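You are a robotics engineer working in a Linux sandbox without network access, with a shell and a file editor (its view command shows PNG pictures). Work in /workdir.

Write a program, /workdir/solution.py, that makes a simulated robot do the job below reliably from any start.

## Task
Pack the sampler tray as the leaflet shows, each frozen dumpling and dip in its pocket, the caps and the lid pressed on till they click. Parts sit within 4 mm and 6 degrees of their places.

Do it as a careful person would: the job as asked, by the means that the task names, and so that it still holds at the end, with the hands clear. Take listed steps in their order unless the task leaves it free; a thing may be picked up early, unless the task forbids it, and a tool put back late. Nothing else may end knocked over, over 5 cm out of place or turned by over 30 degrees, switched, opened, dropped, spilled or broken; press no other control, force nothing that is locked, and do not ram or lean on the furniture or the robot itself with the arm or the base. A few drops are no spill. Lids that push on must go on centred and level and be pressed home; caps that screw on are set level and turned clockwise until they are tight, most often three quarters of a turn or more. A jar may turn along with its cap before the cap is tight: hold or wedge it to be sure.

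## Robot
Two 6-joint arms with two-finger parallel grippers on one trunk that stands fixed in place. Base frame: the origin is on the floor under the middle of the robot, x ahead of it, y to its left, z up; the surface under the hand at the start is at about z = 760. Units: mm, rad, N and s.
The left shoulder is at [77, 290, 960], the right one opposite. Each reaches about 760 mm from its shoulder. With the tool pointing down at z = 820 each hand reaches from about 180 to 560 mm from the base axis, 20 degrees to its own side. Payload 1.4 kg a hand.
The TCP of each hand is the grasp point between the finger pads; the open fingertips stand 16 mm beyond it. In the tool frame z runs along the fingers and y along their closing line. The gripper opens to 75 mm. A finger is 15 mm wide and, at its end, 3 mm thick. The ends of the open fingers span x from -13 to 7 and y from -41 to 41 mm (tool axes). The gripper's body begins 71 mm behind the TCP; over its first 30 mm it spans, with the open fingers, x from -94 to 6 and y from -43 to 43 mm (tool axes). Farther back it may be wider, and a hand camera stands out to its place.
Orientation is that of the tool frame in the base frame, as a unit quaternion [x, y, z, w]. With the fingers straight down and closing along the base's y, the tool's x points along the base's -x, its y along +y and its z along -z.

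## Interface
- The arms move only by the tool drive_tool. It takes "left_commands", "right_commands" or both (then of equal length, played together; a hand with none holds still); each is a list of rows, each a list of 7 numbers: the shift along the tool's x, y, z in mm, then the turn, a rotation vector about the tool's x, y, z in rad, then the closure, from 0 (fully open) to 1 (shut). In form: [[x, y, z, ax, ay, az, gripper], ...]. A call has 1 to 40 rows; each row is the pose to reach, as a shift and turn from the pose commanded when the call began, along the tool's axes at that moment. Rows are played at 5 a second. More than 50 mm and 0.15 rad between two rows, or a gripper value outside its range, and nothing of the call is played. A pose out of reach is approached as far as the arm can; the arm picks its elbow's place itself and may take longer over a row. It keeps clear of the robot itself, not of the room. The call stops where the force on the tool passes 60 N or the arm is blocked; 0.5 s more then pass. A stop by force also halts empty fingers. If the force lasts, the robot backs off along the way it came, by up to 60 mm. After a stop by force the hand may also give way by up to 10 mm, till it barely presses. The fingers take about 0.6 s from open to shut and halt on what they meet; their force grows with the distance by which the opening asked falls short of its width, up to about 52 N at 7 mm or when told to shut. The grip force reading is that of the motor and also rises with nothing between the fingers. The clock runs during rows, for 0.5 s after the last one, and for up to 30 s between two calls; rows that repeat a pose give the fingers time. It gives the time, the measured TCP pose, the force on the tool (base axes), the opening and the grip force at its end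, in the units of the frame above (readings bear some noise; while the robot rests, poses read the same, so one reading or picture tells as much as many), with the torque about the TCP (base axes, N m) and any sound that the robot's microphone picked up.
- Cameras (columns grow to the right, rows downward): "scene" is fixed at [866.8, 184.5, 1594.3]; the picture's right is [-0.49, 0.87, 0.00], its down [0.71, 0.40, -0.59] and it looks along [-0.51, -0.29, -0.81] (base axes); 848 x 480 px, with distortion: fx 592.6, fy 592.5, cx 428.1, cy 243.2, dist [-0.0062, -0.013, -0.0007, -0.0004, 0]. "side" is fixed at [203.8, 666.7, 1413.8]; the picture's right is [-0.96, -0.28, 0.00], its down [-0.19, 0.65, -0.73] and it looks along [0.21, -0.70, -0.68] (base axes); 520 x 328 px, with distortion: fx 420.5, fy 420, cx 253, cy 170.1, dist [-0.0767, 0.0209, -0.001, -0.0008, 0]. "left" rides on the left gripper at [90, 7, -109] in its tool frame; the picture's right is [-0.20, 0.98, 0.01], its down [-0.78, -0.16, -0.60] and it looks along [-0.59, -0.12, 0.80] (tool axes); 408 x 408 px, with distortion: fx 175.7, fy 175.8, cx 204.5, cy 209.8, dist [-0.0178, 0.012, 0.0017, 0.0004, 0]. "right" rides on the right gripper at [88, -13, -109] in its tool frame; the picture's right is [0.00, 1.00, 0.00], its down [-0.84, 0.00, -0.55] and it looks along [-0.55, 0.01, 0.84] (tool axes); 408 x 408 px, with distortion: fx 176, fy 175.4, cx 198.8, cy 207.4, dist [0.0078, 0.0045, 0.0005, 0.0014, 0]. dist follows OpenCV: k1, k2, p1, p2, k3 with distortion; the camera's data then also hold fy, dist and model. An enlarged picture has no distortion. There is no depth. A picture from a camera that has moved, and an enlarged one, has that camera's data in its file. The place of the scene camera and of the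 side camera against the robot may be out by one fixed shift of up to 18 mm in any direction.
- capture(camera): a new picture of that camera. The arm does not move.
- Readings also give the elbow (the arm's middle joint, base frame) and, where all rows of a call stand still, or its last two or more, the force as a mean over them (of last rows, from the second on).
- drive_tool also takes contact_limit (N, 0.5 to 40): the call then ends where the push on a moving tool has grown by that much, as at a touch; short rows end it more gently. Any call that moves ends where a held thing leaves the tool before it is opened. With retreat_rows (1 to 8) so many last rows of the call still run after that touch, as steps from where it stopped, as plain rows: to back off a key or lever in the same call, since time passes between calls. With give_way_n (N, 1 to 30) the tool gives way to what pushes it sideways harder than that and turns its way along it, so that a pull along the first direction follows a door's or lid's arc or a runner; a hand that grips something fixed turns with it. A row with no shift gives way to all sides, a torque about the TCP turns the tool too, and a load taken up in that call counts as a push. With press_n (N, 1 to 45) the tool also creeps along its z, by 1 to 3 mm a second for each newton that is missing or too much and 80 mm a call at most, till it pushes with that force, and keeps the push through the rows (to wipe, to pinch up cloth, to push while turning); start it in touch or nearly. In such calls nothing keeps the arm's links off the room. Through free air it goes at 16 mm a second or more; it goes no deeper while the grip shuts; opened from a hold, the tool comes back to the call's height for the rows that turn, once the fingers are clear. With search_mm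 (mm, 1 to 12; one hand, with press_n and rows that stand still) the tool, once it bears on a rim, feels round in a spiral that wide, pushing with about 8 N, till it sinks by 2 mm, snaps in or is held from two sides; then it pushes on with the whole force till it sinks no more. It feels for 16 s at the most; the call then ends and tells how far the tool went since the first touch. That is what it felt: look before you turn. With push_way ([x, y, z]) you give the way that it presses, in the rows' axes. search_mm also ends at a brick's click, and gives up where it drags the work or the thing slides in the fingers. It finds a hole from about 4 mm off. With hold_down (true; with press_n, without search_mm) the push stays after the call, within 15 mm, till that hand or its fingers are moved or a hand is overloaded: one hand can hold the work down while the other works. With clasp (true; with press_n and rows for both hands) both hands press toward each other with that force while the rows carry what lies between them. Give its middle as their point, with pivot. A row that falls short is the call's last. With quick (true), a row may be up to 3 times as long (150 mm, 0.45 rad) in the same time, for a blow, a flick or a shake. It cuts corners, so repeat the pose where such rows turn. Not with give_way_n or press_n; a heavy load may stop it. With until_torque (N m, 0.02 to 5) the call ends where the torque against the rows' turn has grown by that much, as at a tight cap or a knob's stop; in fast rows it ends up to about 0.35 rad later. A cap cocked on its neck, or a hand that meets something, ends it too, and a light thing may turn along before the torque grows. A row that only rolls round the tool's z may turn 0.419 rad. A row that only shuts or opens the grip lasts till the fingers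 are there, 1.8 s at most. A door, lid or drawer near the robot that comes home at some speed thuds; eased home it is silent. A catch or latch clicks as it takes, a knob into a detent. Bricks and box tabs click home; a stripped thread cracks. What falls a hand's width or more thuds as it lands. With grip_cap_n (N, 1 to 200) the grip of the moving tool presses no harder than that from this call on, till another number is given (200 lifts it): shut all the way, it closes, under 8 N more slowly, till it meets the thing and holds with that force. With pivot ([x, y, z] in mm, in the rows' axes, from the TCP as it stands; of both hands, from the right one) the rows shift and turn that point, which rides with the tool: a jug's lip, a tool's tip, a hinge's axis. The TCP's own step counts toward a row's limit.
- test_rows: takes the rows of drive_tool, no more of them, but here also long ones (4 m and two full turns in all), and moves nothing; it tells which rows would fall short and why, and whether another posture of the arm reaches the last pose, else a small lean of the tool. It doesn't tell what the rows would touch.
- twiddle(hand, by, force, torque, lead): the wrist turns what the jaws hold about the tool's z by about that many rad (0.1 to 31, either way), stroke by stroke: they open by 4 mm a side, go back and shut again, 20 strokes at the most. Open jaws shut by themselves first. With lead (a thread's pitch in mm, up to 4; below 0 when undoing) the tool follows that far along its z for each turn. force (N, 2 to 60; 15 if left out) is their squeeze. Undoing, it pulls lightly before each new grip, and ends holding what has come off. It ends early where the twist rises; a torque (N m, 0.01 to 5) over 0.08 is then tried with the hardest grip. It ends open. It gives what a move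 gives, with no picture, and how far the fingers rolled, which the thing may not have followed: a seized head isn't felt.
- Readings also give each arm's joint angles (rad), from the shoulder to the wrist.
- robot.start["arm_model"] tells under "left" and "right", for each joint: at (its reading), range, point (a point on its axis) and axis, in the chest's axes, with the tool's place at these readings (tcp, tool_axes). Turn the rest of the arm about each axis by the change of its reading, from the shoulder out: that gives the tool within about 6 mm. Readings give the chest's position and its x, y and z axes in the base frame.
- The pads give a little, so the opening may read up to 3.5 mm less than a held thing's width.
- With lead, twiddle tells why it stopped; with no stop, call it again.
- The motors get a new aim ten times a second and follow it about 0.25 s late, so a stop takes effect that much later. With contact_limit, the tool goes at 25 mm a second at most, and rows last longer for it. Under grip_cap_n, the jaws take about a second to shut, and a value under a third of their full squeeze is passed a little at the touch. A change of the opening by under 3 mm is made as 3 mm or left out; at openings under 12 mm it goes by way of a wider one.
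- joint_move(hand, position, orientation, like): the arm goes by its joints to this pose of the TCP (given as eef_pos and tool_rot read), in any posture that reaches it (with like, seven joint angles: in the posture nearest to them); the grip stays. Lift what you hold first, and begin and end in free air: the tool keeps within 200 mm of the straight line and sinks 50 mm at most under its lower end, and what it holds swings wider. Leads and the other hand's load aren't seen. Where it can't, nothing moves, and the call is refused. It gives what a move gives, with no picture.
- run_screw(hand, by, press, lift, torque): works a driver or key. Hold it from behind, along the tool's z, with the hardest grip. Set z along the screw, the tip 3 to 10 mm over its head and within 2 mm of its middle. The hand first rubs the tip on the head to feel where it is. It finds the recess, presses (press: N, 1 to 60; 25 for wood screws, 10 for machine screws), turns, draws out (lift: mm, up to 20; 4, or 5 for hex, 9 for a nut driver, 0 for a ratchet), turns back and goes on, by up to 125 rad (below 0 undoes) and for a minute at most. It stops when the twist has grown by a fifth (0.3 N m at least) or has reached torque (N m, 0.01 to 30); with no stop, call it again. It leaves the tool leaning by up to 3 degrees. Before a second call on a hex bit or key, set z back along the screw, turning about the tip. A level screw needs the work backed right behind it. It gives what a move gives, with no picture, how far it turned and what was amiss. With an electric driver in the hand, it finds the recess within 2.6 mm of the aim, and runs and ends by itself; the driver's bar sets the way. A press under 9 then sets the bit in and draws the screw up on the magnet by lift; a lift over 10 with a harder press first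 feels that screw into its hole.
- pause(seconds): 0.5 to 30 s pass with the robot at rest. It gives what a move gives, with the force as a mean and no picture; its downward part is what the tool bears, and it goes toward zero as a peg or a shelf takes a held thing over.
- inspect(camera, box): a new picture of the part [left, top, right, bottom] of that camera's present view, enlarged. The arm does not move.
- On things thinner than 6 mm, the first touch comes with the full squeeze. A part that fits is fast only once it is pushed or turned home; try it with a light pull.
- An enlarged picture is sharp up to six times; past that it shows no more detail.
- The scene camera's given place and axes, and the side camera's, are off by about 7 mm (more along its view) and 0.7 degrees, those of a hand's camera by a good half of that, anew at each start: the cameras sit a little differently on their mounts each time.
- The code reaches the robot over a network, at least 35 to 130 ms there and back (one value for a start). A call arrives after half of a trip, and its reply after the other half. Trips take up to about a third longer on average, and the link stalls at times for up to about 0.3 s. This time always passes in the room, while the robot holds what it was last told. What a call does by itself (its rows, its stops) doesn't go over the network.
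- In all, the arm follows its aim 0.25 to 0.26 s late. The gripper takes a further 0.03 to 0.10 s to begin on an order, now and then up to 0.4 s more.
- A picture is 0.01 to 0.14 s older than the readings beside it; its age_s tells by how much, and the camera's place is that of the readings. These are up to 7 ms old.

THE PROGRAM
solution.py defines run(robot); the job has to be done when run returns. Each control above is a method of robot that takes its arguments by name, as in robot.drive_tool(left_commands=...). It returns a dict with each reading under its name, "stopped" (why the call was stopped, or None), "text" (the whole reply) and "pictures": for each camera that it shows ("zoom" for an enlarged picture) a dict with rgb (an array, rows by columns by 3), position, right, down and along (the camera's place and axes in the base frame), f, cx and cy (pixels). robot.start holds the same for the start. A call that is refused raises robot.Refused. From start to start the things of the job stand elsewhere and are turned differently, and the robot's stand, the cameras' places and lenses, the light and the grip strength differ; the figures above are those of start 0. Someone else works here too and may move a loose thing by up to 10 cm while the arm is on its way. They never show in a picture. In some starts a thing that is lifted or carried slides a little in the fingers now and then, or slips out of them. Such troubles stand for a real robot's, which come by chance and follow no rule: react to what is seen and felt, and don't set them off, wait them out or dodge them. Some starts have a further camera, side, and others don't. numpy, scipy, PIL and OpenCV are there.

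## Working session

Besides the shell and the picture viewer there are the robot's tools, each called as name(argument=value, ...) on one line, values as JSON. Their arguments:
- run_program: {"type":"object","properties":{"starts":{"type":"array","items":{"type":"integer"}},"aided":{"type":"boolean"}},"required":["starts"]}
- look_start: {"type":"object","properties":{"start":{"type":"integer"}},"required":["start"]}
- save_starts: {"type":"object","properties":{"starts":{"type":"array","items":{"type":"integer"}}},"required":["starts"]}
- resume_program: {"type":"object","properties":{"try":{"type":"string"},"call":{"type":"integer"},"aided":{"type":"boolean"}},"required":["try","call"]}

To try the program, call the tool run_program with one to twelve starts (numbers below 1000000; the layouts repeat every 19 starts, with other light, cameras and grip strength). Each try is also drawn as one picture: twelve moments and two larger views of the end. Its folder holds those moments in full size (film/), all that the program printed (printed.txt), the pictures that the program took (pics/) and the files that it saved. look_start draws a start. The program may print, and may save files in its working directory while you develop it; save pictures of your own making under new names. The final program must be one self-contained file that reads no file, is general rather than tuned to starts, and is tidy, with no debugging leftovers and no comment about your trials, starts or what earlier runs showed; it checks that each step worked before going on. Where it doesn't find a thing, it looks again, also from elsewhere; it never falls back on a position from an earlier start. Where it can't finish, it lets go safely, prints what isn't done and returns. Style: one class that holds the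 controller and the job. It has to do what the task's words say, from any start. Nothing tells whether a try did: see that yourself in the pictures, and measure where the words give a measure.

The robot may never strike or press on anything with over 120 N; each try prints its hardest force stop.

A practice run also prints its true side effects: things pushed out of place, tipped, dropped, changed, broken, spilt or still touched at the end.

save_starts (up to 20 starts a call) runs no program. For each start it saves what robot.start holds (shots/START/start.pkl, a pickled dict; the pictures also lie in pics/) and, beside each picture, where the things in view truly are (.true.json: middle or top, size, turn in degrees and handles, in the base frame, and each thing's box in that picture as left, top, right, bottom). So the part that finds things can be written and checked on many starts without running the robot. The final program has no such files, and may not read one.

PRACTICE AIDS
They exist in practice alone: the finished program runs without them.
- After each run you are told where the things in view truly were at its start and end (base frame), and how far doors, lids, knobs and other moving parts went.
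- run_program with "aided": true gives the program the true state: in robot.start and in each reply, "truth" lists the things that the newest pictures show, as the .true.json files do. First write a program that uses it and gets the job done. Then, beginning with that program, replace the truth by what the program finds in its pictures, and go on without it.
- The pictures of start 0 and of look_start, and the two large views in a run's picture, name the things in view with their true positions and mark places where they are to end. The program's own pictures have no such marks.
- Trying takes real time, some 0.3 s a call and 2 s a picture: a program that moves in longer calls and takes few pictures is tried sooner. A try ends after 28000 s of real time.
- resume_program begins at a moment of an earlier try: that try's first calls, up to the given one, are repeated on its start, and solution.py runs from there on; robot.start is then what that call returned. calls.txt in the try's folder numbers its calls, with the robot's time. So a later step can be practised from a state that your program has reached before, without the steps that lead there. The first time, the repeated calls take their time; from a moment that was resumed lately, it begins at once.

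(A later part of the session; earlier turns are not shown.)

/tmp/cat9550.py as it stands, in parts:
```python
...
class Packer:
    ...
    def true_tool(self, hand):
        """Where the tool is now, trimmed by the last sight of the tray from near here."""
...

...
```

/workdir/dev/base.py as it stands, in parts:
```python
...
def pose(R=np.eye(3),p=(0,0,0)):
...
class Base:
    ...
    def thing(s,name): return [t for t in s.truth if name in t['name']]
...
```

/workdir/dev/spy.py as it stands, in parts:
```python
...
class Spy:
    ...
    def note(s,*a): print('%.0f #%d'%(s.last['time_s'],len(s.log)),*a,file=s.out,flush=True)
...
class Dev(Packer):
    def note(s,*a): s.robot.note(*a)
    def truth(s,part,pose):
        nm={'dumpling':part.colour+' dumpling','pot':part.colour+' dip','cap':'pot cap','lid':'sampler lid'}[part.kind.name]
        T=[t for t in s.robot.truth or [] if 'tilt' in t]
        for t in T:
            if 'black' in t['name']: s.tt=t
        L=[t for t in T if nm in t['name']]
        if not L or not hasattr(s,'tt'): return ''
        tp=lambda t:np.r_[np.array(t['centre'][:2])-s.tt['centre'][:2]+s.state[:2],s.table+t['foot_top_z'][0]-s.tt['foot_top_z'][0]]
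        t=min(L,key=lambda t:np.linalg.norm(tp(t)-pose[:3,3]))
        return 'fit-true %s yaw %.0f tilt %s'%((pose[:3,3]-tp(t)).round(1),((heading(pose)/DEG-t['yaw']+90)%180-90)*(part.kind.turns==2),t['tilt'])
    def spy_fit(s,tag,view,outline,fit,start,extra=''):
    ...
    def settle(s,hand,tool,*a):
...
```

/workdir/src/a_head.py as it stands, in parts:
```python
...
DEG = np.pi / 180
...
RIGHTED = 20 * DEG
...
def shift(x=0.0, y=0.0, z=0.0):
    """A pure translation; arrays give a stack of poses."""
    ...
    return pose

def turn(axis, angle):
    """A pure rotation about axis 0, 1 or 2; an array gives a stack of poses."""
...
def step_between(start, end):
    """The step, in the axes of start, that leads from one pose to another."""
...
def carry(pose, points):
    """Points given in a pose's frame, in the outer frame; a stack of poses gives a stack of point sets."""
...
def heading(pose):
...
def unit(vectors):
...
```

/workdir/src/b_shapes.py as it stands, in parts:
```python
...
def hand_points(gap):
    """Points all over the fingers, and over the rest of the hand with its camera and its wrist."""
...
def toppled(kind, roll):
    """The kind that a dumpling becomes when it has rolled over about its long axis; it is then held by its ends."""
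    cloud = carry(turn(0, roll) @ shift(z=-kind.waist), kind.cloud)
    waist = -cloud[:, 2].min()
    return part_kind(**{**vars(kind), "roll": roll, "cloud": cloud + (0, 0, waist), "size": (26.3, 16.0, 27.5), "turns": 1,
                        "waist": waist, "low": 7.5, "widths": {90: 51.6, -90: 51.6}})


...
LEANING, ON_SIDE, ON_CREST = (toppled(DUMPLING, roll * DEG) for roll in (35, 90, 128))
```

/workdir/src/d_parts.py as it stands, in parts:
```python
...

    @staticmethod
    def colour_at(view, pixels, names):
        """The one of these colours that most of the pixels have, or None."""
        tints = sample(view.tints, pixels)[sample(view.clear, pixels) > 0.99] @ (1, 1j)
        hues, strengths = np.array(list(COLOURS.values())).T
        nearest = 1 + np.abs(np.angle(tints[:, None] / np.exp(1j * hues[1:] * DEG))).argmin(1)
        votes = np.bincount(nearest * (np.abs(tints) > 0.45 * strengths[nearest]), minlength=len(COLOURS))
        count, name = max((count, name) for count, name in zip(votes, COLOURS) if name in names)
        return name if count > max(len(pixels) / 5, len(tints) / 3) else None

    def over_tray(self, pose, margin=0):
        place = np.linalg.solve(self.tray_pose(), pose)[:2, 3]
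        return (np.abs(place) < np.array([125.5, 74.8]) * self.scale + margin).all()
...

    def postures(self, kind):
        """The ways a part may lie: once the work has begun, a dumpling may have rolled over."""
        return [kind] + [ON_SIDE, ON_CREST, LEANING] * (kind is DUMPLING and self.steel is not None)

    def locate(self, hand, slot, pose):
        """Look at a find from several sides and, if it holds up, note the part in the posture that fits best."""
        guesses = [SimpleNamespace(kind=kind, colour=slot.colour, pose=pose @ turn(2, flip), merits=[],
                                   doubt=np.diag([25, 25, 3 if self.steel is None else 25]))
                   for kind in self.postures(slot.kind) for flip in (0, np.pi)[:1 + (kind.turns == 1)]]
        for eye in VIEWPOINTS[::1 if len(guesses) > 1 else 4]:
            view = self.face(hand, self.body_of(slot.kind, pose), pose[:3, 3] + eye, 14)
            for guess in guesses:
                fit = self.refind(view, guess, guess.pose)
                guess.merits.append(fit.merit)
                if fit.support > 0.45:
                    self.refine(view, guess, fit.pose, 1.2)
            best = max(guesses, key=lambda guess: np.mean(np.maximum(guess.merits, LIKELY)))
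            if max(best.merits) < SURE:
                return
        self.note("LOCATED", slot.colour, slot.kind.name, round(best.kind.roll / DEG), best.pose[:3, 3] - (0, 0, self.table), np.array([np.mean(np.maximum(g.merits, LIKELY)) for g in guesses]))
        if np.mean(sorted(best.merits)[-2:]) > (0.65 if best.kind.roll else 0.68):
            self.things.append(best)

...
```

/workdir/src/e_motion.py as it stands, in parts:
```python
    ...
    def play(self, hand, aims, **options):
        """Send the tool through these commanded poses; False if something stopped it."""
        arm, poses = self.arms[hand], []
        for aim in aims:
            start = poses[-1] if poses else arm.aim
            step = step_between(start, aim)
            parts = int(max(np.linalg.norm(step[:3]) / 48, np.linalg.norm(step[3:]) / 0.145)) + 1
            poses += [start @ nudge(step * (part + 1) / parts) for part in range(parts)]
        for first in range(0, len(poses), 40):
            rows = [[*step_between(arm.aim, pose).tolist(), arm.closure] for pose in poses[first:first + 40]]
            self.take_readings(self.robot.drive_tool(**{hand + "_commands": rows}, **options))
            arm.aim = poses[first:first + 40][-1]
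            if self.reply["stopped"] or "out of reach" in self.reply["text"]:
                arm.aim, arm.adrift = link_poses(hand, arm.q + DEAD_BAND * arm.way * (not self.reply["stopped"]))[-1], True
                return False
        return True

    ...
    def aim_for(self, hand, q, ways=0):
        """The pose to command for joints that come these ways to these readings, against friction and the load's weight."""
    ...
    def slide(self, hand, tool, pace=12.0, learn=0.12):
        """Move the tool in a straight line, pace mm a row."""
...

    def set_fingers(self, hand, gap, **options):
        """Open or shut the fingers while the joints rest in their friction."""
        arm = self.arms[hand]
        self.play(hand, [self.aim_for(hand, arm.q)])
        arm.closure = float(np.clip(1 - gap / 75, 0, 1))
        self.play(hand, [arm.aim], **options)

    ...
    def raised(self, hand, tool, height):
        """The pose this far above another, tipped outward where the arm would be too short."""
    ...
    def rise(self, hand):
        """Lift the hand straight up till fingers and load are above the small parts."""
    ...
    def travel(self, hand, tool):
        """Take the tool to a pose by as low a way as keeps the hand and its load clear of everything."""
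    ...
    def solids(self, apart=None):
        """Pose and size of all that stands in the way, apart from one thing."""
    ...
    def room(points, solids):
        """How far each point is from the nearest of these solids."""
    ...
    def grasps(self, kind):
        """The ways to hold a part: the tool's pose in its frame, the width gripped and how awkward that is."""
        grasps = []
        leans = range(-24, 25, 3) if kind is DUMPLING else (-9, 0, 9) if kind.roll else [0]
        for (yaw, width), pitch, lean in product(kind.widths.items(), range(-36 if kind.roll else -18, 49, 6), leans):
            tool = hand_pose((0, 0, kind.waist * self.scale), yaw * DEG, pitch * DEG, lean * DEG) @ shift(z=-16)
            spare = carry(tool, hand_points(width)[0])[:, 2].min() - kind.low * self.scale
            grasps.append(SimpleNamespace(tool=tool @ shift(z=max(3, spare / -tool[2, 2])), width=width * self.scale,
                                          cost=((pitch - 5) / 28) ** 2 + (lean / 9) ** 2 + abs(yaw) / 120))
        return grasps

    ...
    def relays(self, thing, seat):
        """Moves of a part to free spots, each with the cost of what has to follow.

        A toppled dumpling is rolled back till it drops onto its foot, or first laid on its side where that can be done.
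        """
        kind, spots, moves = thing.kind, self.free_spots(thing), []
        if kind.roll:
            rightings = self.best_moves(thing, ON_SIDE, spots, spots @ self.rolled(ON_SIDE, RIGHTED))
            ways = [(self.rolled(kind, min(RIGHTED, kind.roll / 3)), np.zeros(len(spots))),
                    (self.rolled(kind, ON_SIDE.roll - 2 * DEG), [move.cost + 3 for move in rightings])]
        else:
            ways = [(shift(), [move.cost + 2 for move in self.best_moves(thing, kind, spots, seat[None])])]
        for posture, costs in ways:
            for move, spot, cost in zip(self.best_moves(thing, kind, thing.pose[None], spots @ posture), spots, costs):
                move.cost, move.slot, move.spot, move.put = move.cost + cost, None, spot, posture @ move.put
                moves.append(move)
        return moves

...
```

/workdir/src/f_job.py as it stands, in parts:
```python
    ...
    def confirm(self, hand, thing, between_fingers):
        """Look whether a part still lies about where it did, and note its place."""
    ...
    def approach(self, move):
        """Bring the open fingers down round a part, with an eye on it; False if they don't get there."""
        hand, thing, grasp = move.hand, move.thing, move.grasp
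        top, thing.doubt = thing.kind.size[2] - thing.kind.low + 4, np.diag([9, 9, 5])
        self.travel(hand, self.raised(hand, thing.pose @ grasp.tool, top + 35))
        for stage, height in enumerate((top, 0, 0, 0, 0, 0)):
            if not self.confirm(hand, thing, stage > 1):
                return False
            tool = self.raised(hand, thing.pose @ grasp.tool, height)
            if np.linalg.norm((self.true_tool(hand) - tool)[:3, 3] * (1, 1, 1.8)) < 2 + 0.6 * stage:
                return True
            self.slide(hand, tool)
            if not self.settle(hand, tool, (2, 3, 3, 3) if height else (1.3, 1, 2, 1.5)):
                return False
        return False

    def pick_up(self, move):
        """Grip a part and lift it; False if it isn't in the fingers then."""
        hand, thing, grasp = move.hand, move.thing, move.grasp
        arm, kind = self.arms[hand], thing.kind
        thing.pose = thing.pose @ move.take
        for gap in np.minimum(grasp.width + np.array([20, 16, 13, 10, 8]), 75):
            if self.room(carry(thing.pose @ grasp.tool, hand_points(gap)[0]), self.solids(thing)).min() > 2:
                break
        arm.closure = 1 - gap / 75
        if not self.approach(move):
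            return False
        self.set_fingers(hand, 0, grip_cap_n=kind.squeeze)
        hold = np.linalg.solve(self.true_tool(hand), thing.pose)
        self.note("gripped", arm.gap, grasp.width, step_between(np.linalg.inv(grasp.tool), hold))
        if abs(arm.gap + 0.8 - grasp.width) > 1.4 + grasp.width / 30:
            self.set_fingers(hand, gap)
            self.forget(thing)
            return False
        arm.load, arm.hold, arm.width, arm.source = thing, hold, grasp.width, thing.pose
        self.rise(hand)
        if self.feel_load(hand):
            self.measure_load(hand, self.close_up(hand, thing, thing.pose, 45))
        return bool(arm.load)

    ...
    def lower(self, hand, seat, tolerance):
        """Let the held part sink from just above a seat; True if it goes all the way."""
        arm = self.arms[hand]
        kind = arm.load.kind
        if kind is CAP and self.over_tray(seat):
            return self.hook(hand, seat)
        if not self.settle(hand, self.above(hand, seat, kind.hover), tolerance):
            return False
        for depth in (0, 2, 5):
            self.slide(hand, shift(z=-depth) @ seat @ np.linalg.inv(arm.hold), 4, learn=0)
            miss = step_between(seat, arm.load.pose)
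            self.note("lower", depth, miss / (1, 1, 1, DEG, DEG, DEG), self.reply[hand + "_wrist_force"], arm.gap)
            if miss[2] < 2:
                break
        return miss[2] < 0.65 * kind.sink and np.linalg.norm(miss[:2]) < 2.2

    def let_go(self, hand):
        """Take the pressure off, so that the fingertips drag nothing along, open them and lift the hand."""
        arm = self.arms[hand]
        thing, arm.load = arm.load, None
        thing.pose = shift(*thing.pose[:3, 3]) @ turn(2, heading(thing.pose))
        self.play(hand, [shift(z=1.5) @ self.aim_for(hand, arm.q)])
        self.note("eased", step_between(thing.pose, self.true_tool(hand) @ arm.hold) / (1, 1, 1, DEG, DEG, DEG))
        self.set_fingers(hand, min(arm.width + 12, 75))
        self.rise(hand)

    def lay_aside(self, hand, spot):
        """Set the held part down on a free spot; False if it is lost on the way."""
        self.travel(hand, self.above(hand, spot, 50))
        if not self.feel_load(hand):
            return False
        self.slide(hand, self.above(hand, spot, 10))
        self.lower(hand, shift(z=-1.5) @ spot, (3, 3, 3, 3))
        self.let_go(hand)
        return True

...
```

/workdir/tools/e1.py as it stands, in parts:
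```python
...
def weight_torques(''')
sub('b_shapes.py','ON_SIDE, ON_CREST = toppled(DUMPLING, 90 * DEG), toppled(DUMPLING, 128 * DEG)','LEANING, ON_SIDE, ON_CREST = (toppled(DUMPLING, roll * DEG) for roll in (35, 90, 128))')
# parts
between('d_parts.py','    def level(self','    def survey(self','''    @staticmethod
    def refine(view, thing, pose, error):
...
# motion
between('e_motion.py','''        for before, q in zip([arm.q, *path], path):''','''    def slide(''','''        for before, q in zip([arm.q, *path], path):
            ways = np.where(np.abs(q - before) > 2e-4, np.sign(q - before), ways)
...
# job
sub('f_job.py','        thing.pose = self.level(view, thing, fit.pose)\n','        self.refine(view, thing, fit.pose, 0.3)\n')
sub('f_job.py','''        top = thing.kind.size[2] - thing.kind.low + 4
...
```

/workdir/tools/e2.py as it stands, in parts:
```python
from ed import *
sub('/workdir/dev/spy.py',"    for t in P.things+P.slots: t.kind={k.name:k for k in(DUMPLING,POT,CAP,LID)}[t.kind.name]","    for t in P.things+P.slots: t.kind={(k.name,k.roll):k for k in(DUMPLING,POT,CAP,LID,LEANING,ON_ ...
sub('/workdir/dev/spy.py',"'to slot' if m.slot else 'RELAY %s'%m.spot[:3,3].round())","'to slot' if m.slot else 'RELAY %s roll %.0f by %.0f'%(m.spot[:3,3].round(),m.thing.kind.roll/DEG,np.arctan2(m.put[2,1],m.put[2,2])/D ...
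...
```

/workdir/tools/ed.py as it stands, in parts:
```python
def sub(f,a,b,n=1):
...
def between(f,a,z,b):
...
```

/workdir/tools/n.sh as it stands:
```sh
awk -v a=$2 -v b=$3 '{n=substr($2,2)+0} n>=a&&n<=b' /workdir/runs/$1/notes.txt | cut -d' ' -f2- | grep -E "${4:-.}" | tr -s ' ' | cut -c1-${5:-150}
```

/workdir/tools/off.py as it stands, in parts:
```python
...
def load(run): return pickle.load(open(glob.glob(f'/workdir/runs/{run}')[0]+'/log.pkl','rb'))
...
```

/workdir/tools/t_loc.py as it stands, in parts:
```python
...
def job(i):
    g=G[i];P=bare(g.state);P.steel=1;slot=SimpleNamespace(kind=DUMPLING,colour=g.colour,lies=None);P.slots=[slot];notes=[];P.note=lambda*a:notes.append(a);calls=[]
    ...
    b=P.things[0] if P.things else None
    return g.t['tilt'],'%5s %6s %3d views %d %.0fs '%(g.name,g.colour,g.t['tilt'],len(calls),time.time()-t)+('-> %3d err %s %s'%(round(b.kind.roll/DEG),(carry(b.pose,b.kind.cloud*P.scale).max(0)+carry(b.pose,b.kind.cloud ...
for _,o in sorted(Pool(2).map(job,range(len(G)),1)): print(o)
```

```bash
cd /workdir/tools; sh n.sh 023_start26 286 309 . 150 | grep -v locate_; echo; sh n.sh 021_start48 408 419 . 150| grep -v locate_;  echo; sh n.sh 022_start40 368 378 . 150| grep -v locate_; cat vw.py
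```

```text
#286 LOCATED white dumpling 0 [ 420.03 -275.9 -0.12] [0.88 0.63 0.63 0.72 0.7 0.64 0.75]
#286 MOVE right [ 420. -276. 765.] yaw -0 lean 9 pitch -0 cost 4.2 to slot
#288 confirm_whitedumpling sup 0.98 shown 1.00 sur 0.7 [ 0.1 0.4 -1.9 0.1 -0.1 1.1] sc 0.90 fit-true [ 0.2 0.3 -2.1] yaw 1 tilt 0
#289 settle 0 [-1.1 0.5 -1.6 -0. -0. 0.2] 
#290 confirm_whitedumpling sup 0.99 shown 1.00 sur 0.4 [ 0. -0.2 0.8 0.1 -0. -1.4] sc 0.91 fit-true [-0.4 0.8 -0. ] yaw -0 tilt 0
#292 settle 1 [-0.6 -0.5 -0.1 0.3 -0.4 0.1] 
#293 confirm_whitedumpling sup 0.89 shown 1.00 sur 0.6 [ 0.7 0.3 0.7 0. -0. -0. ] sc 0.80 fit-true [0.1 0.2 0.4] yaw -0 tilt 0
#295 gripped 25.5 25.878914996338406 [-0.14 1.5 1.13 0.01 0.01 0. ]
#297 held_whitedumpling sup 0.84 shown 0.62 sur 1.5 [ 0.9 -1.3 -0.1 -0.3 0.8 1.2] sc 0.00 fit-true [-0.3 -0.6 -0.1] yaw 1 tilt 0
#299 tray sup 0.96 shown 0.41 sur 1.3 [-0.9 -0. 0.3 -0. 0. 0.3] 
#299 held_whitedumpling sup 0.93 shown 0.62 sur 0.9 [-0.9 -0.2 0.1 -0. -0.4 -1.1] sc 0.00 fit-true [-0.3 -0.2 0.7] yaw 0 tilt 1
#301 tray sup 0.96 shown 0.38 sur 1.8 [-1.1 -0.4 0.7 0.1 0. 0.1] 
#301 held_whitedumpling sup 0.94 shown 0.60 sur 0.4 [ 0. -0. 0.1 0. -0.4 -0.1] sc 0.00 fit-true [ 0.6 -0.1 0.8] yaw -0 tilt 1
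#303 settle 2 [ 0.2 0. 0.6 0. -0.7 -0.5] 
#304 lower 0 [-0.7 1.29 0.28 -0.03 -0.08 0.15] [-1.1, -0.8, -0.8] 25.5
#305 eased [ 0.13 3.14 4.89 0.35 -0.19 0.02]
#309 tray sup 0.82 shown 0.49 sur 1.6 [ 0.5 0.8 -0.5 -0. 0. -0. ] 
#309 check_slot_whitedumpling sup 1.04 shown 0.95 sur 1.9 [-1.2 3.6 0.8 -0.4 -1.1 -0.3] sc 1.07 fit-true [ 1.5 -0.5 1.8] yaw -2 tilt 21
#309 check white dumpling 1.04 [-1.19 3.6 0.77 -0.41 -1.14 -0.34]

#409 confirm_purpledumpling90a sup 0.73 shown 1.00 sur 0.4 [ 0.6 0.6 -0.2 0.1 0. 0. ] sc 0.73 fit-true [ 2.3 -0.2 4.6] yaw 0 tilt 90
#411 settle 1 [-1.4 -0.3 -1.5 -0.1 0. 0.1] 
#412 confirm_purpledumpling90a sup 0.65 shown 1.00 sur 0.4 [ 0.2 -0.1 -1. -0. -0. 3.2] sc 0.67 fit-true [ 2. -0.3 3.9] yaw 0 tilt 90
#416 settle 3 [-0.4 -0.1 -0.4 -0. 0.3 -0.2] 
#417 confirm_purpledumpling90a sup 0.41 shown 1.00 sur 1.7 [ 0.3 -0.3 0. -0. -0.1 3.3] sc 0.46 fit-true [ 2.2 -0.7 3.8] yaw 0 tilt 90
#419 TEXT stopped in row 1 (left hand): the held thing left the tool; the commanded pose is now the measured one ['stopped in row 1 (left hand): the h
#419 gripped 33.9 50.469065148286155 [ 0.01 -0.32 -2.77 0. 0. 0.06]

#369 confirm_whitedumpling90a sup 0.84 shown 1.00 sur 0.5 [-0.5 0.9 -0.2 0. -0. -6.9] sc 0.87 fit-true [2.2 2.5 3.3] yaw -0 tilt 90
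#370 settle 0 [-1.2 0.9 0.3 -0.2 -0.7 0.1] 
#371 confirm_whitedumpling90a sup 0.80 shown 1.00 sur 0.8 [-0.8 4.5 -1.6 -0. -0. -2. ] sc 0.72 fit-true [4.6 5.8 2. ] yaw -0 tilt 90
#374 settle 2 [ 0.1 -0.2 0.3 0.1 -0.1 -0.1] 
#375 confirm_whitedumpling90a sup 0.83 shown 1.00 sur 3.9 [-0.6 2.6 -0.6 -0. 0.3 -6.8] sc 0.75 fit-true [3.7 5.3 3.1] yaw -0 tilt 90
#377 gripped 48.5 51.71689067338267 [-0.84 -0.38 0.26 -0. 0. -0.12]
#378 TEXT stopped in row 3 (right hand): the held thing left the tool; the commanded pose is now the measured one ['stopped in row 3 (right hand): the
#378 lost 34.6
#378 SETBACK
from off import *
fs=[]
for a in sys.argv[1:]:
    if '_start' in a: run=a;continue
    n,_,k=a.partition(':');lo,_,hi=n.partition('-')
    for i in range(int(lo),int(hi or lo)+1): fs+=sorted(glob.glob(f'/workdir/runs/{run}/v{i:04d}_*{k}*.jpg'))
show([cv2.imread(f) for f in fs],4,'a',1,[os.path.basename(f)[1:-4] for f in fs]);print(len(fs))
```

```bash
cd /workdir/tools; cat jq.py; python jq.py 023_start26 298 308; python vw.py 022_start40 369-375:confirm 021_start48 409-417:confirm 426-436:locate_purpledumpling35b; cat ../runs/019_*/notes.txt | grep eased | sed 's/.*\[//;s/\]//' | awk '{if ($3>2.5 || $1*$1+$2*$2>5) print}' | wc -l;  cat ../runs/019_*/notes.txt | grep -c eased
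```

```text
from off import *
L=load(sys.argv[1]);P=Packer(SimpleNamespace(start=L['start']));lo,hi=map(int,sys.argv[2:4])
for n,e in enumerate(L['log'][:hi]):
    if e['kind']!='move': P.state=e['state'];continue
    h='left' if 'left_commands' in e['kw'] else 'right';a=P.arms[h];q0=a.q;a.aim=a.aim@nudge(e['kw'][h+'_commands'][-1][:6]);P.take_readings(e['r'])
    if e['r']['stopped'] or 'out of reach' in e['r']['text']: a.aim=link_poses(h,a.q)[-1]
    if n+1>=lo: print(n+1,h[0],len(e['kw'][h+'_commands']),'q',(a.q/DEG).round(1),'dq',((a.q-q0)/DEG).round(1),'lag',((joints_for(h,a.aim)-a.q)/DEG).round(1),P.true_tool(h)[:3,3].round(1))
print('foot',P.state[ARM_STATE[h]][24:]*(1,1,1,57,57))
298 r 12 q [11.8 64.3 37.6 73.5 91.  96.7] dq [ 16.   39.7 -70.6  30.3   3.9  21.1] lag [ 0.4  0.3  0.5 -0.1  0.6  0.3] [ 582.  -151.3  845. ]
300 r 5 q [11.5 66.5 43.5 65.5 90.4 95. ] dq [-0.3  2.2  5.9 -8.  -0.6 -1.7] lag [-0.1  0.5  0.1 -0.2 -0.6 -0.4] [ 580.5 -149.4  801.7]
302 r 2 q [11.6 66.4 43.5 65.5 90.5 94.6] dq [ 0.1 -0.1  0.  -0.   0.1 -0.4] lag [ 0.1 -1.4 -0.2  0.1  0.5 -0.5] [ 580.4 -149.3  802.1]
303 r 2 q [11.6 66.2 43.5 65.5 90.6 94.6] dq [ 0.  -0.2 -0.  -0.   0.   0. ] lag [ 0.1 -1.3 -0.2  0.1  0.6 -0.1] [ 580.9 -149.3  803.6]
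304 r 4 q [11.4 67.2 43.9 64.2 89.9 94.8] dq [-0.2  1.   0.4 -1.3 -0.7  0.2] lag [-0.1  0.2  1.4 -1.1 -0.6  0.3] [ 582.  -148.5  795.2]
305 r 1 q [11.6 67.3 42.4 65.2 90.1 94.8] dq [ 0.2  0.1 -1.5  1.   0.2 -0. ] lag [-0.1 -0.4  1.2 -0.7 -0.2 -0.1] [ 585.  -148.4  799.9]
306 r 1 q [11.5 67.5 42.  65.1 89.9 94.8] dq [-0.1  0.2 -0.4 -0.1 -0.2  0. ] lag [ 0.2 -0.3  0.3  0.2  0.2 -0.1] [ 586.7 -148.   800.2]
307 r 1 q [11.6 67.4 42.  65.1 90.  94.8] dq [ 0.1 -0.  -0.   0.   0.1 -0. ] lag [ 0.1 -0.3  0.3  0.2  0.2 -0.1] [ 586.7 -148.   800.3]
308 r 5 q [11.9 66.1 35.7 72.6 90.  94.9] dq [ 0.3 -1.3 -6.3  7.5  0.   0.1] lag [ 0.2 -1.5  0.2  0.2  0.   0.3] [ 587.5 -147.1  837.1]
foot [-18.96   6.14   4.15   0.07  -0.92]
11
10
154
```

View /workdir/view/a.png

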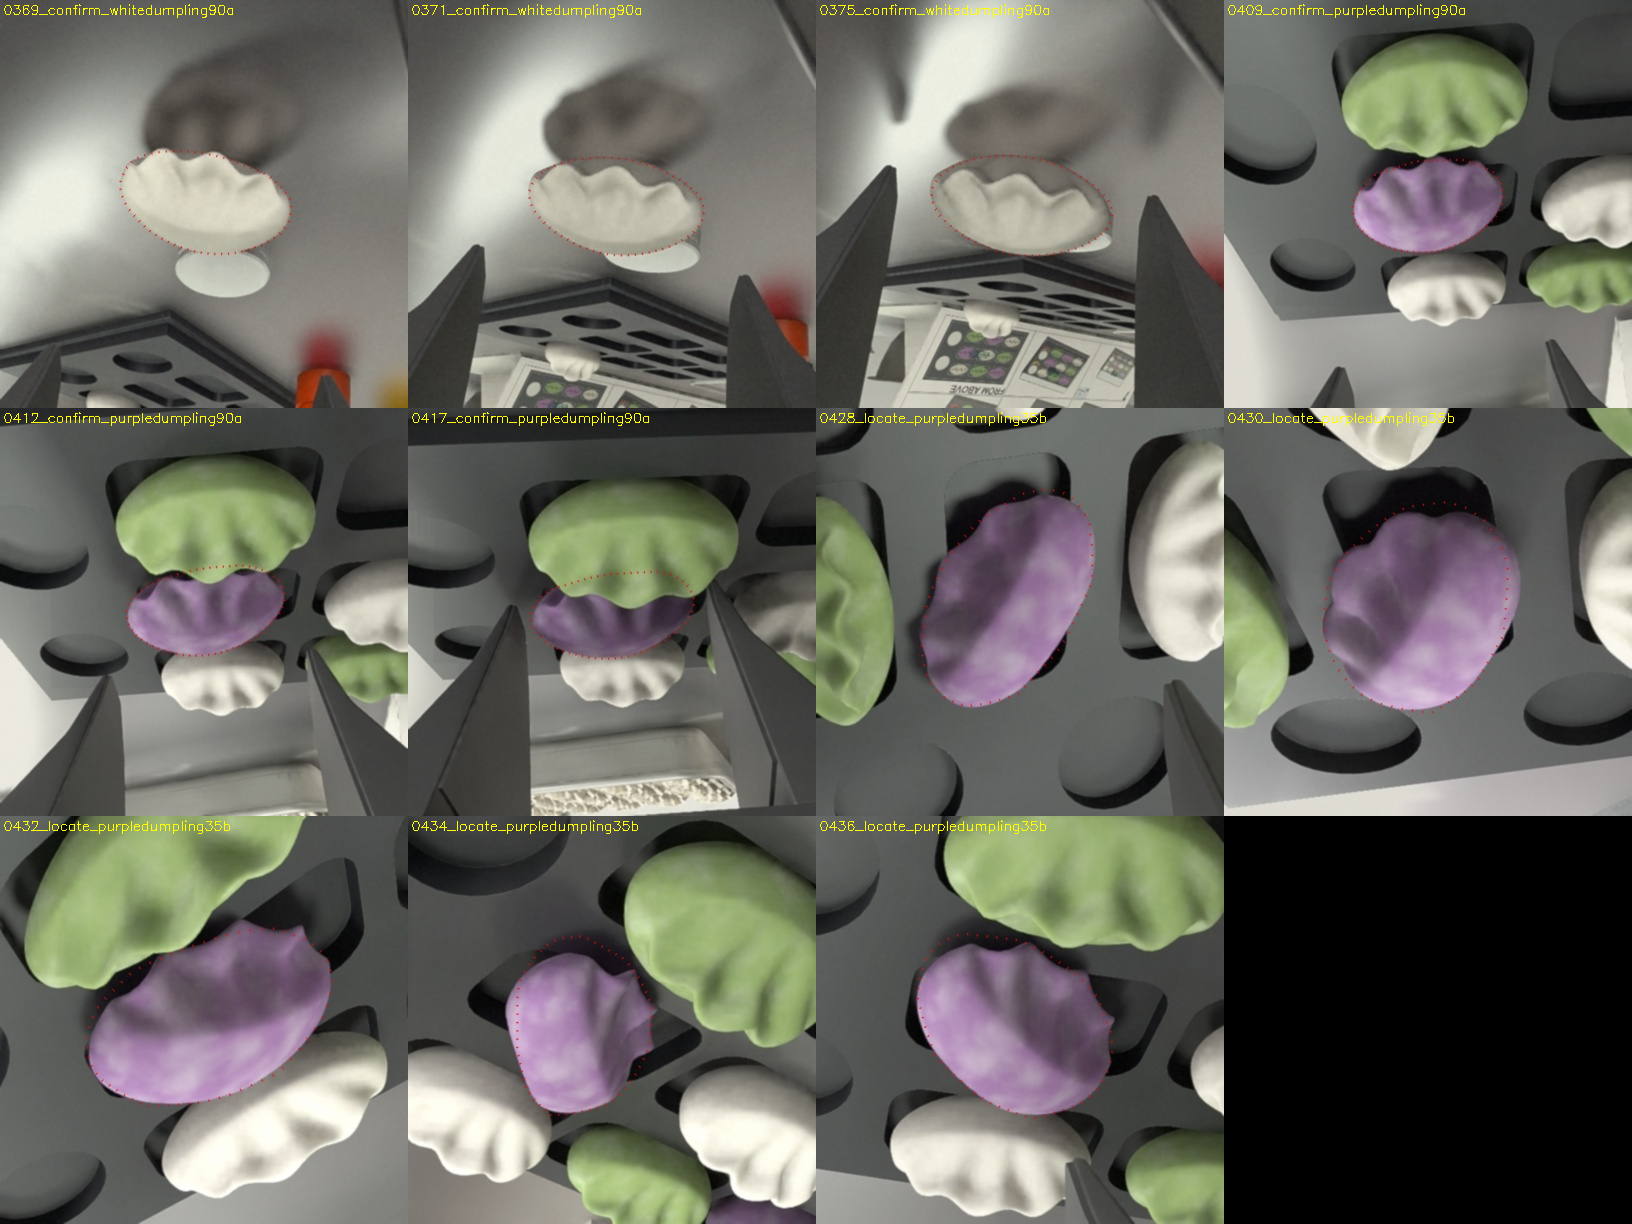

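```bash
cd /workdir/tools; python - <<'EOF'
from ed import *
between('d_parts.py','    @staticmethod\n    def refine','    def postures','''    @staticmethod
    def refine(view, thing, pose, error):
        """Blend a fit into a part's place and yaw (degrees); a view tells the distance badly, a low one also the yaw."""
        ray = unit(view.eye[:3, 3] - carry(pose, (0, 0, thing.kind.waist)))
        miss = np.r_[(pose - thing.pose)[:3, 3], heading(np.linalg.solve(thing.pose, pose)) / DEG]
        doubt = thing.doubt + np.diag([1, 1, 1, 4]) * (0.04 + np.sum(np.cross(miss[:3], ray) ** 2) / 4)
        noise = block_diag(np.eye(3) * error ** 2 + np.outer(ray, ray) * (80 if thing.kind.roll else 12), 2 / ray[2] ** 4)
        gain = doubt @ np.linalg.inv(doubt + noise)
        *step, yaw = gain @ miss
        thing.pose, thing.doubt = shift(*step) @ thing.pose @ turn(2, yaw * DEG), doubt - gain @ doubt

''')
sub('d_parts.py','3 if self.steel is None else 25]','3 if self.steel is None else 25, 200]')
sub('b_shapes.py','"low": 7.5','"low": 4.5')
sub('e_motion.py','tool=tool @ shift(z=max(3, spare / -tool[2, 2])), width=width * self.scale,\n                                          cost','tool=tool, width=width * self.scale, cost')
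sub('e_motion.py','''            grasps.append(SimpleNamespace(tool''','''            tool = tool @ shift(2.5 * bool(kind.roll), 0, max(3, spare / -tool[2, 2]))
            grasps.append(SimpleNamespace(tool''')
sub('e_motion.py','min(RIGHTED, kind.roll / 3)','0 if kind is LEANING else RIGHTED')
sub('e_motion.py','''        """Open or shut the fingers while the joints rest in their friction."""
''','')
sub('e_motion.py','''        self.play(hand, [self.aim_for(hand, arm.q)])
        arm.closure''','''        arm.closure''')
sub('e_motion.py','''    def set_fingers(''','''    def relax(self, hand):
        """Stop pushing, so that the joints rest in their friction."""
        self.play(hand, [self.aim_for(hand, self.arms[hand].q)])

    def set_fingers(''')
between('f_job.py','        top, thing.doubt =','    def pick_up','''        top, thing.doubt = thing.kind.size[2] - thing.kind.low + 4, np.diag([9, 9, 5, 12])
        self.travel(hand, self.raised(hand, thing.pose @ grasp.tool, top + 35))
        for stage in range(6):
            if not self.confirm(hand, thing, stage > 1):
                return False
            over_tray = self.room(carry(thing.pose @ grasp.tool, hand_points(grasp.width + 8)[0]), self.solids()[:1]).min()
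            tool = self.raised(hand, thing.pose @ grasp.tool, max(0, 1.2 - over_tray) if stage else top)
            if stage > 1 and np.linalg.norm((self.true_tool(hand) - tool)[:3, 3] * (1, 1, 1.8)) < 2 + 0.6 * stage:
                return True
            self.slide(hand, tool)
            if not self.settle(hand, tool, (1.3, 1, 2, 1.5) if stage else (2, 3, 3, 3)):
                return False
            if stage:
                self.relax(hand)
        return False

''')
sub('f_job.py','''            if miss[2] < 2:
                break
        return miss''','''            if miss[2] < 2:
                break
        else:
            self.relax(hand)
            miss = step_between(seat, arm.load.pose)
            self.note("eased", miss / (1, 1, 1, DEG, DEG, DEG))
        return miss''')
between('f_job.py','    def let_go','    def lay_aside','''    def let_go(self, hand):
        """Open the fingers and lift the hand."""
        arm = self.arms[hand]
        thing, arm.load = arm.load, None
        thing.pose = shift(*thing.pose[:3, 3]) @ turn(2, heading(thing.pose))
        self.set_fingers(hand, min(arm.width + 12, 75))
        self.note("opened", step_between(thing.pose, self.true_tool(hand) @ arm.hold) / (1, 1, 1, DEG, DEG, DEG))
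        self.rise(hand)

''')
sub('/workdir/dev/spy.py','*(part.kind.turns==2)','*(part.kind.turns<=2)')
EOF
sed -i "s/notes\[-1\]\[-1\]) if b/'yaw %.0f'%((heading(b.pose)\/DEG-g.t['yaw']+90)%180-90)) if b/" t_loc.py; python t_loc.py | cut -c1-90;  python mkres.py 1 19:11:340 19:48:393 19:40:285 19:26:219 21:48:422
```

```text
  4.2  white   0 views 5 1s ->   0 err [-0.59  0.28 -0.41] yaw -0
  4.6  green   0 views 5 2s ->   0 err [-1.41  0.81  0.13] yaw -1
  4.7 purple   0 views 5 2s ->   0 err [-0.92  1.24  0.88] yaw 0
  4.8  green   0 views 5 1s ->   0 err [-1.43  0.78  0.04] yaw -1
 16.5  white   0 views 5 2s ->   0 err [0.73 0.65 0.63] yaw -0
 16.7  green   0 views 5 1s ->   0 err [0.17 0.65 0.99] yaw -0
 16.8 purple   0 views 5 2s ->   0 err [-0.5   1.58  0.6 ] yaw -0
 24.1  green   0 views 5 1s ->   0 err [-1.16  0.2  -0.71] yaw 1
 24.2  green   0 views 5 1s ->   0 err [-1.44 -0.16  0.47] yaw -0
 24.4  white   0 views 5 2s ->   0 err [-1.98  0.73  0.2 ] yaw 0
 24.5  white   0 views 5 2s ->   0 err [-1.08  0.3  -0.95] yaw 1
 24.6 purple   0 views 5 1s ->   0 err [-2.6   0.08  0.31] yaw 0
 24.8 purple   0 views 5 1s ->   0 err [-3.08  1.79  0.14] yaw 0
 16.0  green   9 views 5 1s ->   0 err [-0.57  1.32 -0.37] yaw -1
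  4.4 purple  70 views 2 1s NONE
  4.5  green  87 views 5 2s ->  90 err [-0.82 -1.35  0.71] yaw 4
  4.3 purple  89 views 5 2s ->  90 err [-0.57  1.26  0.63] yaw -4
  4.1  white  90 views 5 2s ->  90 err [0.76 0.75 0.47] yaw 3
 24.0  green  90 views 5 1s ->  90 err [-0.65 -2.   -1.42] yaw -5
 24.3 purple  90 views 5 1s ->  90 err [-1.3  -0.8  -0.79] yaw 5
 16.3  white  97 views 5 2s ->  90 err [0.06 0.15 1.07] yaw -3
  4.0  white 111 views 5 1s -> 128 err [0.47 2.51 2.04] yaw -0
 16.2  green 116 views 5 1s -> 128 err [1.08 3.08 4.16] yaw -5
 16.4 purple 128 views 5 2s -> 128 err [-0.68 -1.36  3.68] yaw 3
 16.6 purple 128 views 5 1s -> 128 err [-2.33  1.89  4.73] yaw -2
 24.7  white 128 views 5 2s -> 128 err [-3.45 -0.68  3.05] yaw -2
 16.1  white 131 views 5 2s -> 128 err [0.11 4.17 2.48] yaw -3
```

resume_program(try="019_start48", call=393, aided=true)

```text
start 48: the program ran to its end; ended at 1367 s after 485 calls; force stops 0; side effects: none; picture: runs/024_start48/film.png
truly, at the start (base frame, mm): black sampler tray middle [530.0, 81.0, 770.0], turned -90.0 degrees; frozen white dumpling middle [425.0, 362.0, 783.0], turned 64.0 degrees; frozen white dumpling middle [366.0, 312.0, 783.0], turned 80.0 degrees; frozen white dumpling middle [519.0, 291.0, 783.0], turned 39.0 degrees; frozen green dumpling middle [404.0, 438.0, 783.0], turned 132.0 degrees; frozen green dumpling middle [462.0, 419.0, 783.0], turned -9.0 degrees; frozen green dumpling middle [491.0, 359.0, 783.0], turned -152.0 degrees; frozen purple dumpling middle [333.0, 397.0, 783.0], turned -51.0 degrees; frozen purple dumpling middle [464.0, 303.0, 783.0], turned -146.0 degrees; frozen purple dumpling middle [403.0, 254.0, 783.0], turned -8.0 degrees; red dip pot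 middle [317.0, 491.0, 778.0], turned 179.0 degrees; yellow dip pot middle [336.0, 136.0, 778.0], turned -50.0 degrees; white pot cap middle [381.0, 18.0, 769.0], turned -116.0 degrees; white pot cap middle [402.0, -96.0, 769.0], turned -96.0 degrees; clear sampler lid middle [590.0, -220.0, 795.0], turned -56.0 degrees; frozen dumpling tray middle [438.0, 352.0, 769.0], turned -66.0 degrees
truly, at the end (base frame, mm): black sampler tray middle [534.0, 81.0, 770.0], turned -92.0 degrees; frozen white dumpling middle [535.0, 105.0, 784.0], turned -92.0 degrees; frozen white dumpling middle [576.0, 42.0, 784.0], turned 89.0 degrees; frozen white dumpling middle [493.0, 165.0, 784.0], turned -91.0 degrees; frozen green dumpling middle [535.0, 164.0, 784.0], turned -91.0 degrees; frozen green dumpling middle [576.0, 103.0, 784.0], turned 89.0 degrees; frozen green dumpling middle [490.0, 45.0, 784.0], turned 88.0 degrees; frozen purple dumpling middle [333.0, 397.0, 783.0], turned -51.0 degrees; frozen purple dumpling middle [580.0, 162.0, 784.0], turned -92.0 degrees; frozen purple dumpling middle [526.0, 45.0, 783.0], turned 26.0 degrees; red dip pot middle [317.0, 491.0, 778.0], turned 179.0 degrees; yellow dip pot middle [336.0, 136.0, 778.0], turned -50.0 degrees; white pot cap middle [381.0, 18.0, 769.0], turned -116.0 degrees; white pot cap middle [402.0, -96.0, 769.0], turned -96.0 degrees; clear sampler lid middle [590.0, -220.0, 795.0], turned -56.0 degrees; frozen dumpling tray middle [438.0, 352.0, 769.0], turned -66.0 degrees
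crashed    ~~~~~~~~~~~~~~~^^^^^^
  File "solution.py", line 1631, in advance
    self.search()
    ~~~~~~~~~~~^^
  File "solution.py", line 939, in search
    raise RuntimeError("not found: " + ", ".join(f"{slot.colour} {slot.kind.name}" for slot in self.missing()))
RuntimeError: not found: purple dumpling
```

```bash
cd /workdir/tools; sh n.sh 024_start48 393 520 . 150 | grep -v "locate_\|gather_\| tray sup" | head -50; python - <<'EOF'
from off import *
L=load('024_start48');last=None
for n,e in enumerate(L['log']):
    if n>392 and e['kind']=='pic' and e['truth']:
        for t in e['truth']:
            if 'purple' in t['name'] and abs(t['centre'][1]-40)<30 and (k:=(t['centre'],t['yaw'],t['tilt'],t['foot_top_z']))!=last: print(n+1,k);last=k
EOF
```

```text
#393 STEP 7 purple dumpling
#396 REGAIN [ 2.84 -1.04 6.04 -0.47 0.77 0.41]
#407 LOCATED purple dumpling 90 [520.32 39.04 5.45] [0.55 0.69 0.58 0.57 0.6 0.57 0.61]
#407 MOVE left [520. 39. 770.] yaw 90 lean 0 pitch 30 cost 5.2 RELAY [445. 298. 769.] roll 90 by -70
#409 confirm_purpledumpling90a sup 0.72 shown 1.00 sur 0.6 [-0.3 -1.1 1. 0.1 -0. 4.9] sc 0.73 fit-true [1.3 0.2 5.5] yaw 10 tilt 90
#411 settle 1 [-0.9 -0.4 -2.1 -0.1 -0.1 -0.3] 
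#412 confirm_purpledumpling90a sup 0.64 shown 1.00 sur 0.4 [ 1.5 0.2 -0.6 0. -0. 3.7] sc 0.68 fit-true [ 2.5 -1.5 4. ] yaw 12 tilt 90
#418 settle 5 [-0.4 0.6 -0.6 -0.6 0.3 0.1] 
#420 confirm_purpledumpling90a sup 0.31 shown 0.97 sur 1.1 [ 0.4 0.9 -0.6 -0. -0.1 1.9] sc 0.40 fit-true [ 3.4 -1.6 3.5] yaw 11 tilt 90
#420 SETBACK
#421 STEP 7 purple dumpling
#433 LOCATED purple dumpling 90 [520.74 38.77 4.99] [0.55 0.7 0.56 0.6 0.57 0.58 0.65]
#433 MOVE left [521. 39. 770.] yaw 90 lean 0 pitch 30 cost 7.2 RELAY [383. 290. 769.] roll 90 by -70
#435 confirm_purpledumpling90a sup 0.71 shown 1.00 sur 0.4 [-0.8 -1.1 -0.2 0.1 0. 2.8] sc 0.72 fit-true [1.6 0.3 3.8] yaw 10 tilt 90
#438 settle 2 [ 1.7 0.6 1.1 -0.2 0.5 0.2] 
#439 confirm_purpledumpling90a sup 0.60 shown 1.00 sur 0.4 [ 1.5 2.8 -0.8 -0. -0.1 1.2] sc 0.64 fit-true [ 4.9 -1.1 2.8] yaw 10 tilt 90
#442 settle 2 [ 0.3 0.3 0.6 -0. 0.3 0.1] 
#444 confirm_purpledumpling90a sup 0.32 shown 0.97 sur 1.6 [ 0.2 -0.9 -0.2 0. -0.1 2.9] sc 0.39 fit-true [ 0.8 -1. 4.5] yaw 12 tilt 90
#444 SETBACK
#445 STEP 7 purple dumpling
#457 LOCATED purple dumpling 90 [519.66 39.8 5.88] [0.53 0.67 0.58 0.59 0.57 0.55 0.63]
#460 check_slot_whitedumpling sup 0.83 shown 1.00 sur 0.5 [-0.4 0.9 0.2 0.2 -0.1 0.9] sc 1.01 fit-true [-0.8 0.4 0.3] yaw 0 tilt 0
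#460 check white dumpling 0.83 [-0.43 0.94 0.17 0.18 -0.14 0.92]
#461 check_slot_whitedumpling sup 0.96 shown 1.00 sur 0.5 [-1.4 1. 0.1 0.1 0.1 0.5] sc 1.10 fit-true [-0.9 -0.6 0.2] yaw -0 tilt 0
#461 check white dumpling 0.96 [-1.42 1.04 0.14 0.08 0.05 0.52]
#462 check_slot_whitedumpling sup 1.06 shown 1.00 sur 0.6 [ 0.9 -1. 0.2 -0.1 0.3 1.3] sc 1.14 fit-true [-0.2 -0.7 0.3] yaw 1 tilt 0
#462 check white dumpling 1.06 [ 0.91 -0.98 0.16 -0.14 0.3 1.26]
#463 check_slot_greendumpling sup 0.67 shown 1.00 sur 0.5 [-0.7 -1.4 0.1 0.1 0. 1.3] sc 0.70 fit-true [-0.4 -0.1 0.2] yaw 1 tilt 0
#463 check green dumpling 0.67 [-0.69 -1.38 0.07 0.07 0.05 1.31]
#464 check_slot_greendumpling sup 0.00 shown 0.32 sur 0.5 [-0.2 -1.8 -0. 0. -0. 1.2] sc 0.15 fit-true [-1. -0.5 0.1] yaw 1 tilt 0
#464 check green dumpling 0 [-0.24 -1.76 -0.01 0.03 -0.02 1.2 ]
#467 check_slot_greendumpling sup 0.72 shown 1.00 sur 0.5 [-0.1 -1.8 0.1 0. -0.1 0.7] sc 0.74 fit-true [-1. -0.6 0.2] yaw 0 tilt 0
#467 check green dumpling 0.72 [-0.1 -1.79 0.09 0.02 -0.12 0.66]
#468 check_slot_greendumpling sup 0.00 shown 0.00 sur 0.0 [-0. 0. 0. 0. -0. -0.] sc 0.00 fit-true [-0.6 -0.1 0.1] yaw -1 tilt 0
#468 check green dumpling 0 [-0. 0. 0. 0. -0. -0.]
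#471 check_slot_greendumpling sup 0.69 shown 1.00 sur 0.2 [ 0.1 0.9 -0. 0. -0.1 0.2] sc 0.74 fit-true [ 0.3 -0.4 0.1] yaw -0 tilt 0
#471 check green dumpling 0.69 [ 0.14 0.85 -0.02 0.02 -0.11 0.2 ]
#472 check_slot_purpledumpling sup 0.72 shown 0.85 sur 0.5 [ 0.3 0.9 0.1 0.3 -0. -0.9] sc 0.68 fit-true [-0.6 0. 0.2] yaw -1 tilt 0
#472 check purple dumpling 0.72 [ 0.26 0.85 0.12 0.34 -0.01 -0.9 ]
#472 MOVE left [520. 40. 771.] yaw 90 lean 0 pitch 30 cost 8.4 RELAY [416. 264. 769.] roll 90 by -70
#474 confirm_purpledumpling90a sup 0.71 shown 1.00 sur 0.4 [0.3 0.3 0.3 0.1 0. 3. ] sc 0.73 fit-true [ 0.8 -1. 5.3] yaw 10 tilt 90
#476 settle 1 [-1. 0.5 -0.5 -0.2 0.1 -0.1] 
#477 confirm_purpledumpling90a sup 0.63 shown 1.00 sur 0.5 [ 1. 0.5 -1.3 -0. -0. 3.6] sc 0.66 fit-true [ 1.4 -1.9 3.9] yaw 12 tilt 90
#480 settle 2 [ 0.9 0.2 -0. 0.1 0.2 0. ] 
#482 confirm_purpledumpling90a sup 0.36 shown 1.00 sur 2.2 [ 0.8 0.2 0.4 -0. -0.1 4.2] sc 0.42 fit-true [ 1.6 -2.6 4.4] yaw 14 tilt 90
#483 TEXT stopped in row 1 (left hand): the held thing left the tool; the commanded pose is now the measured one ['stopped in row 1 (left hand): the h
#483 gripped 26.3 50.50764533526228 [ 0.9 -0.77 -8.06 -0. -0. 0.01]
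#484 SETBACK
#485 STEP 7 purple dumpling
#488 REGAIN [-0.23 1.11 5. -0.52 0.26 -0.26]
397 ([518.0, 40.0, 782.0], 84.0, 90, [765.0, 799.0])
489 ([526.0, 45.0, 783.0], 26.0, 117, [759.0, 808.0])
```

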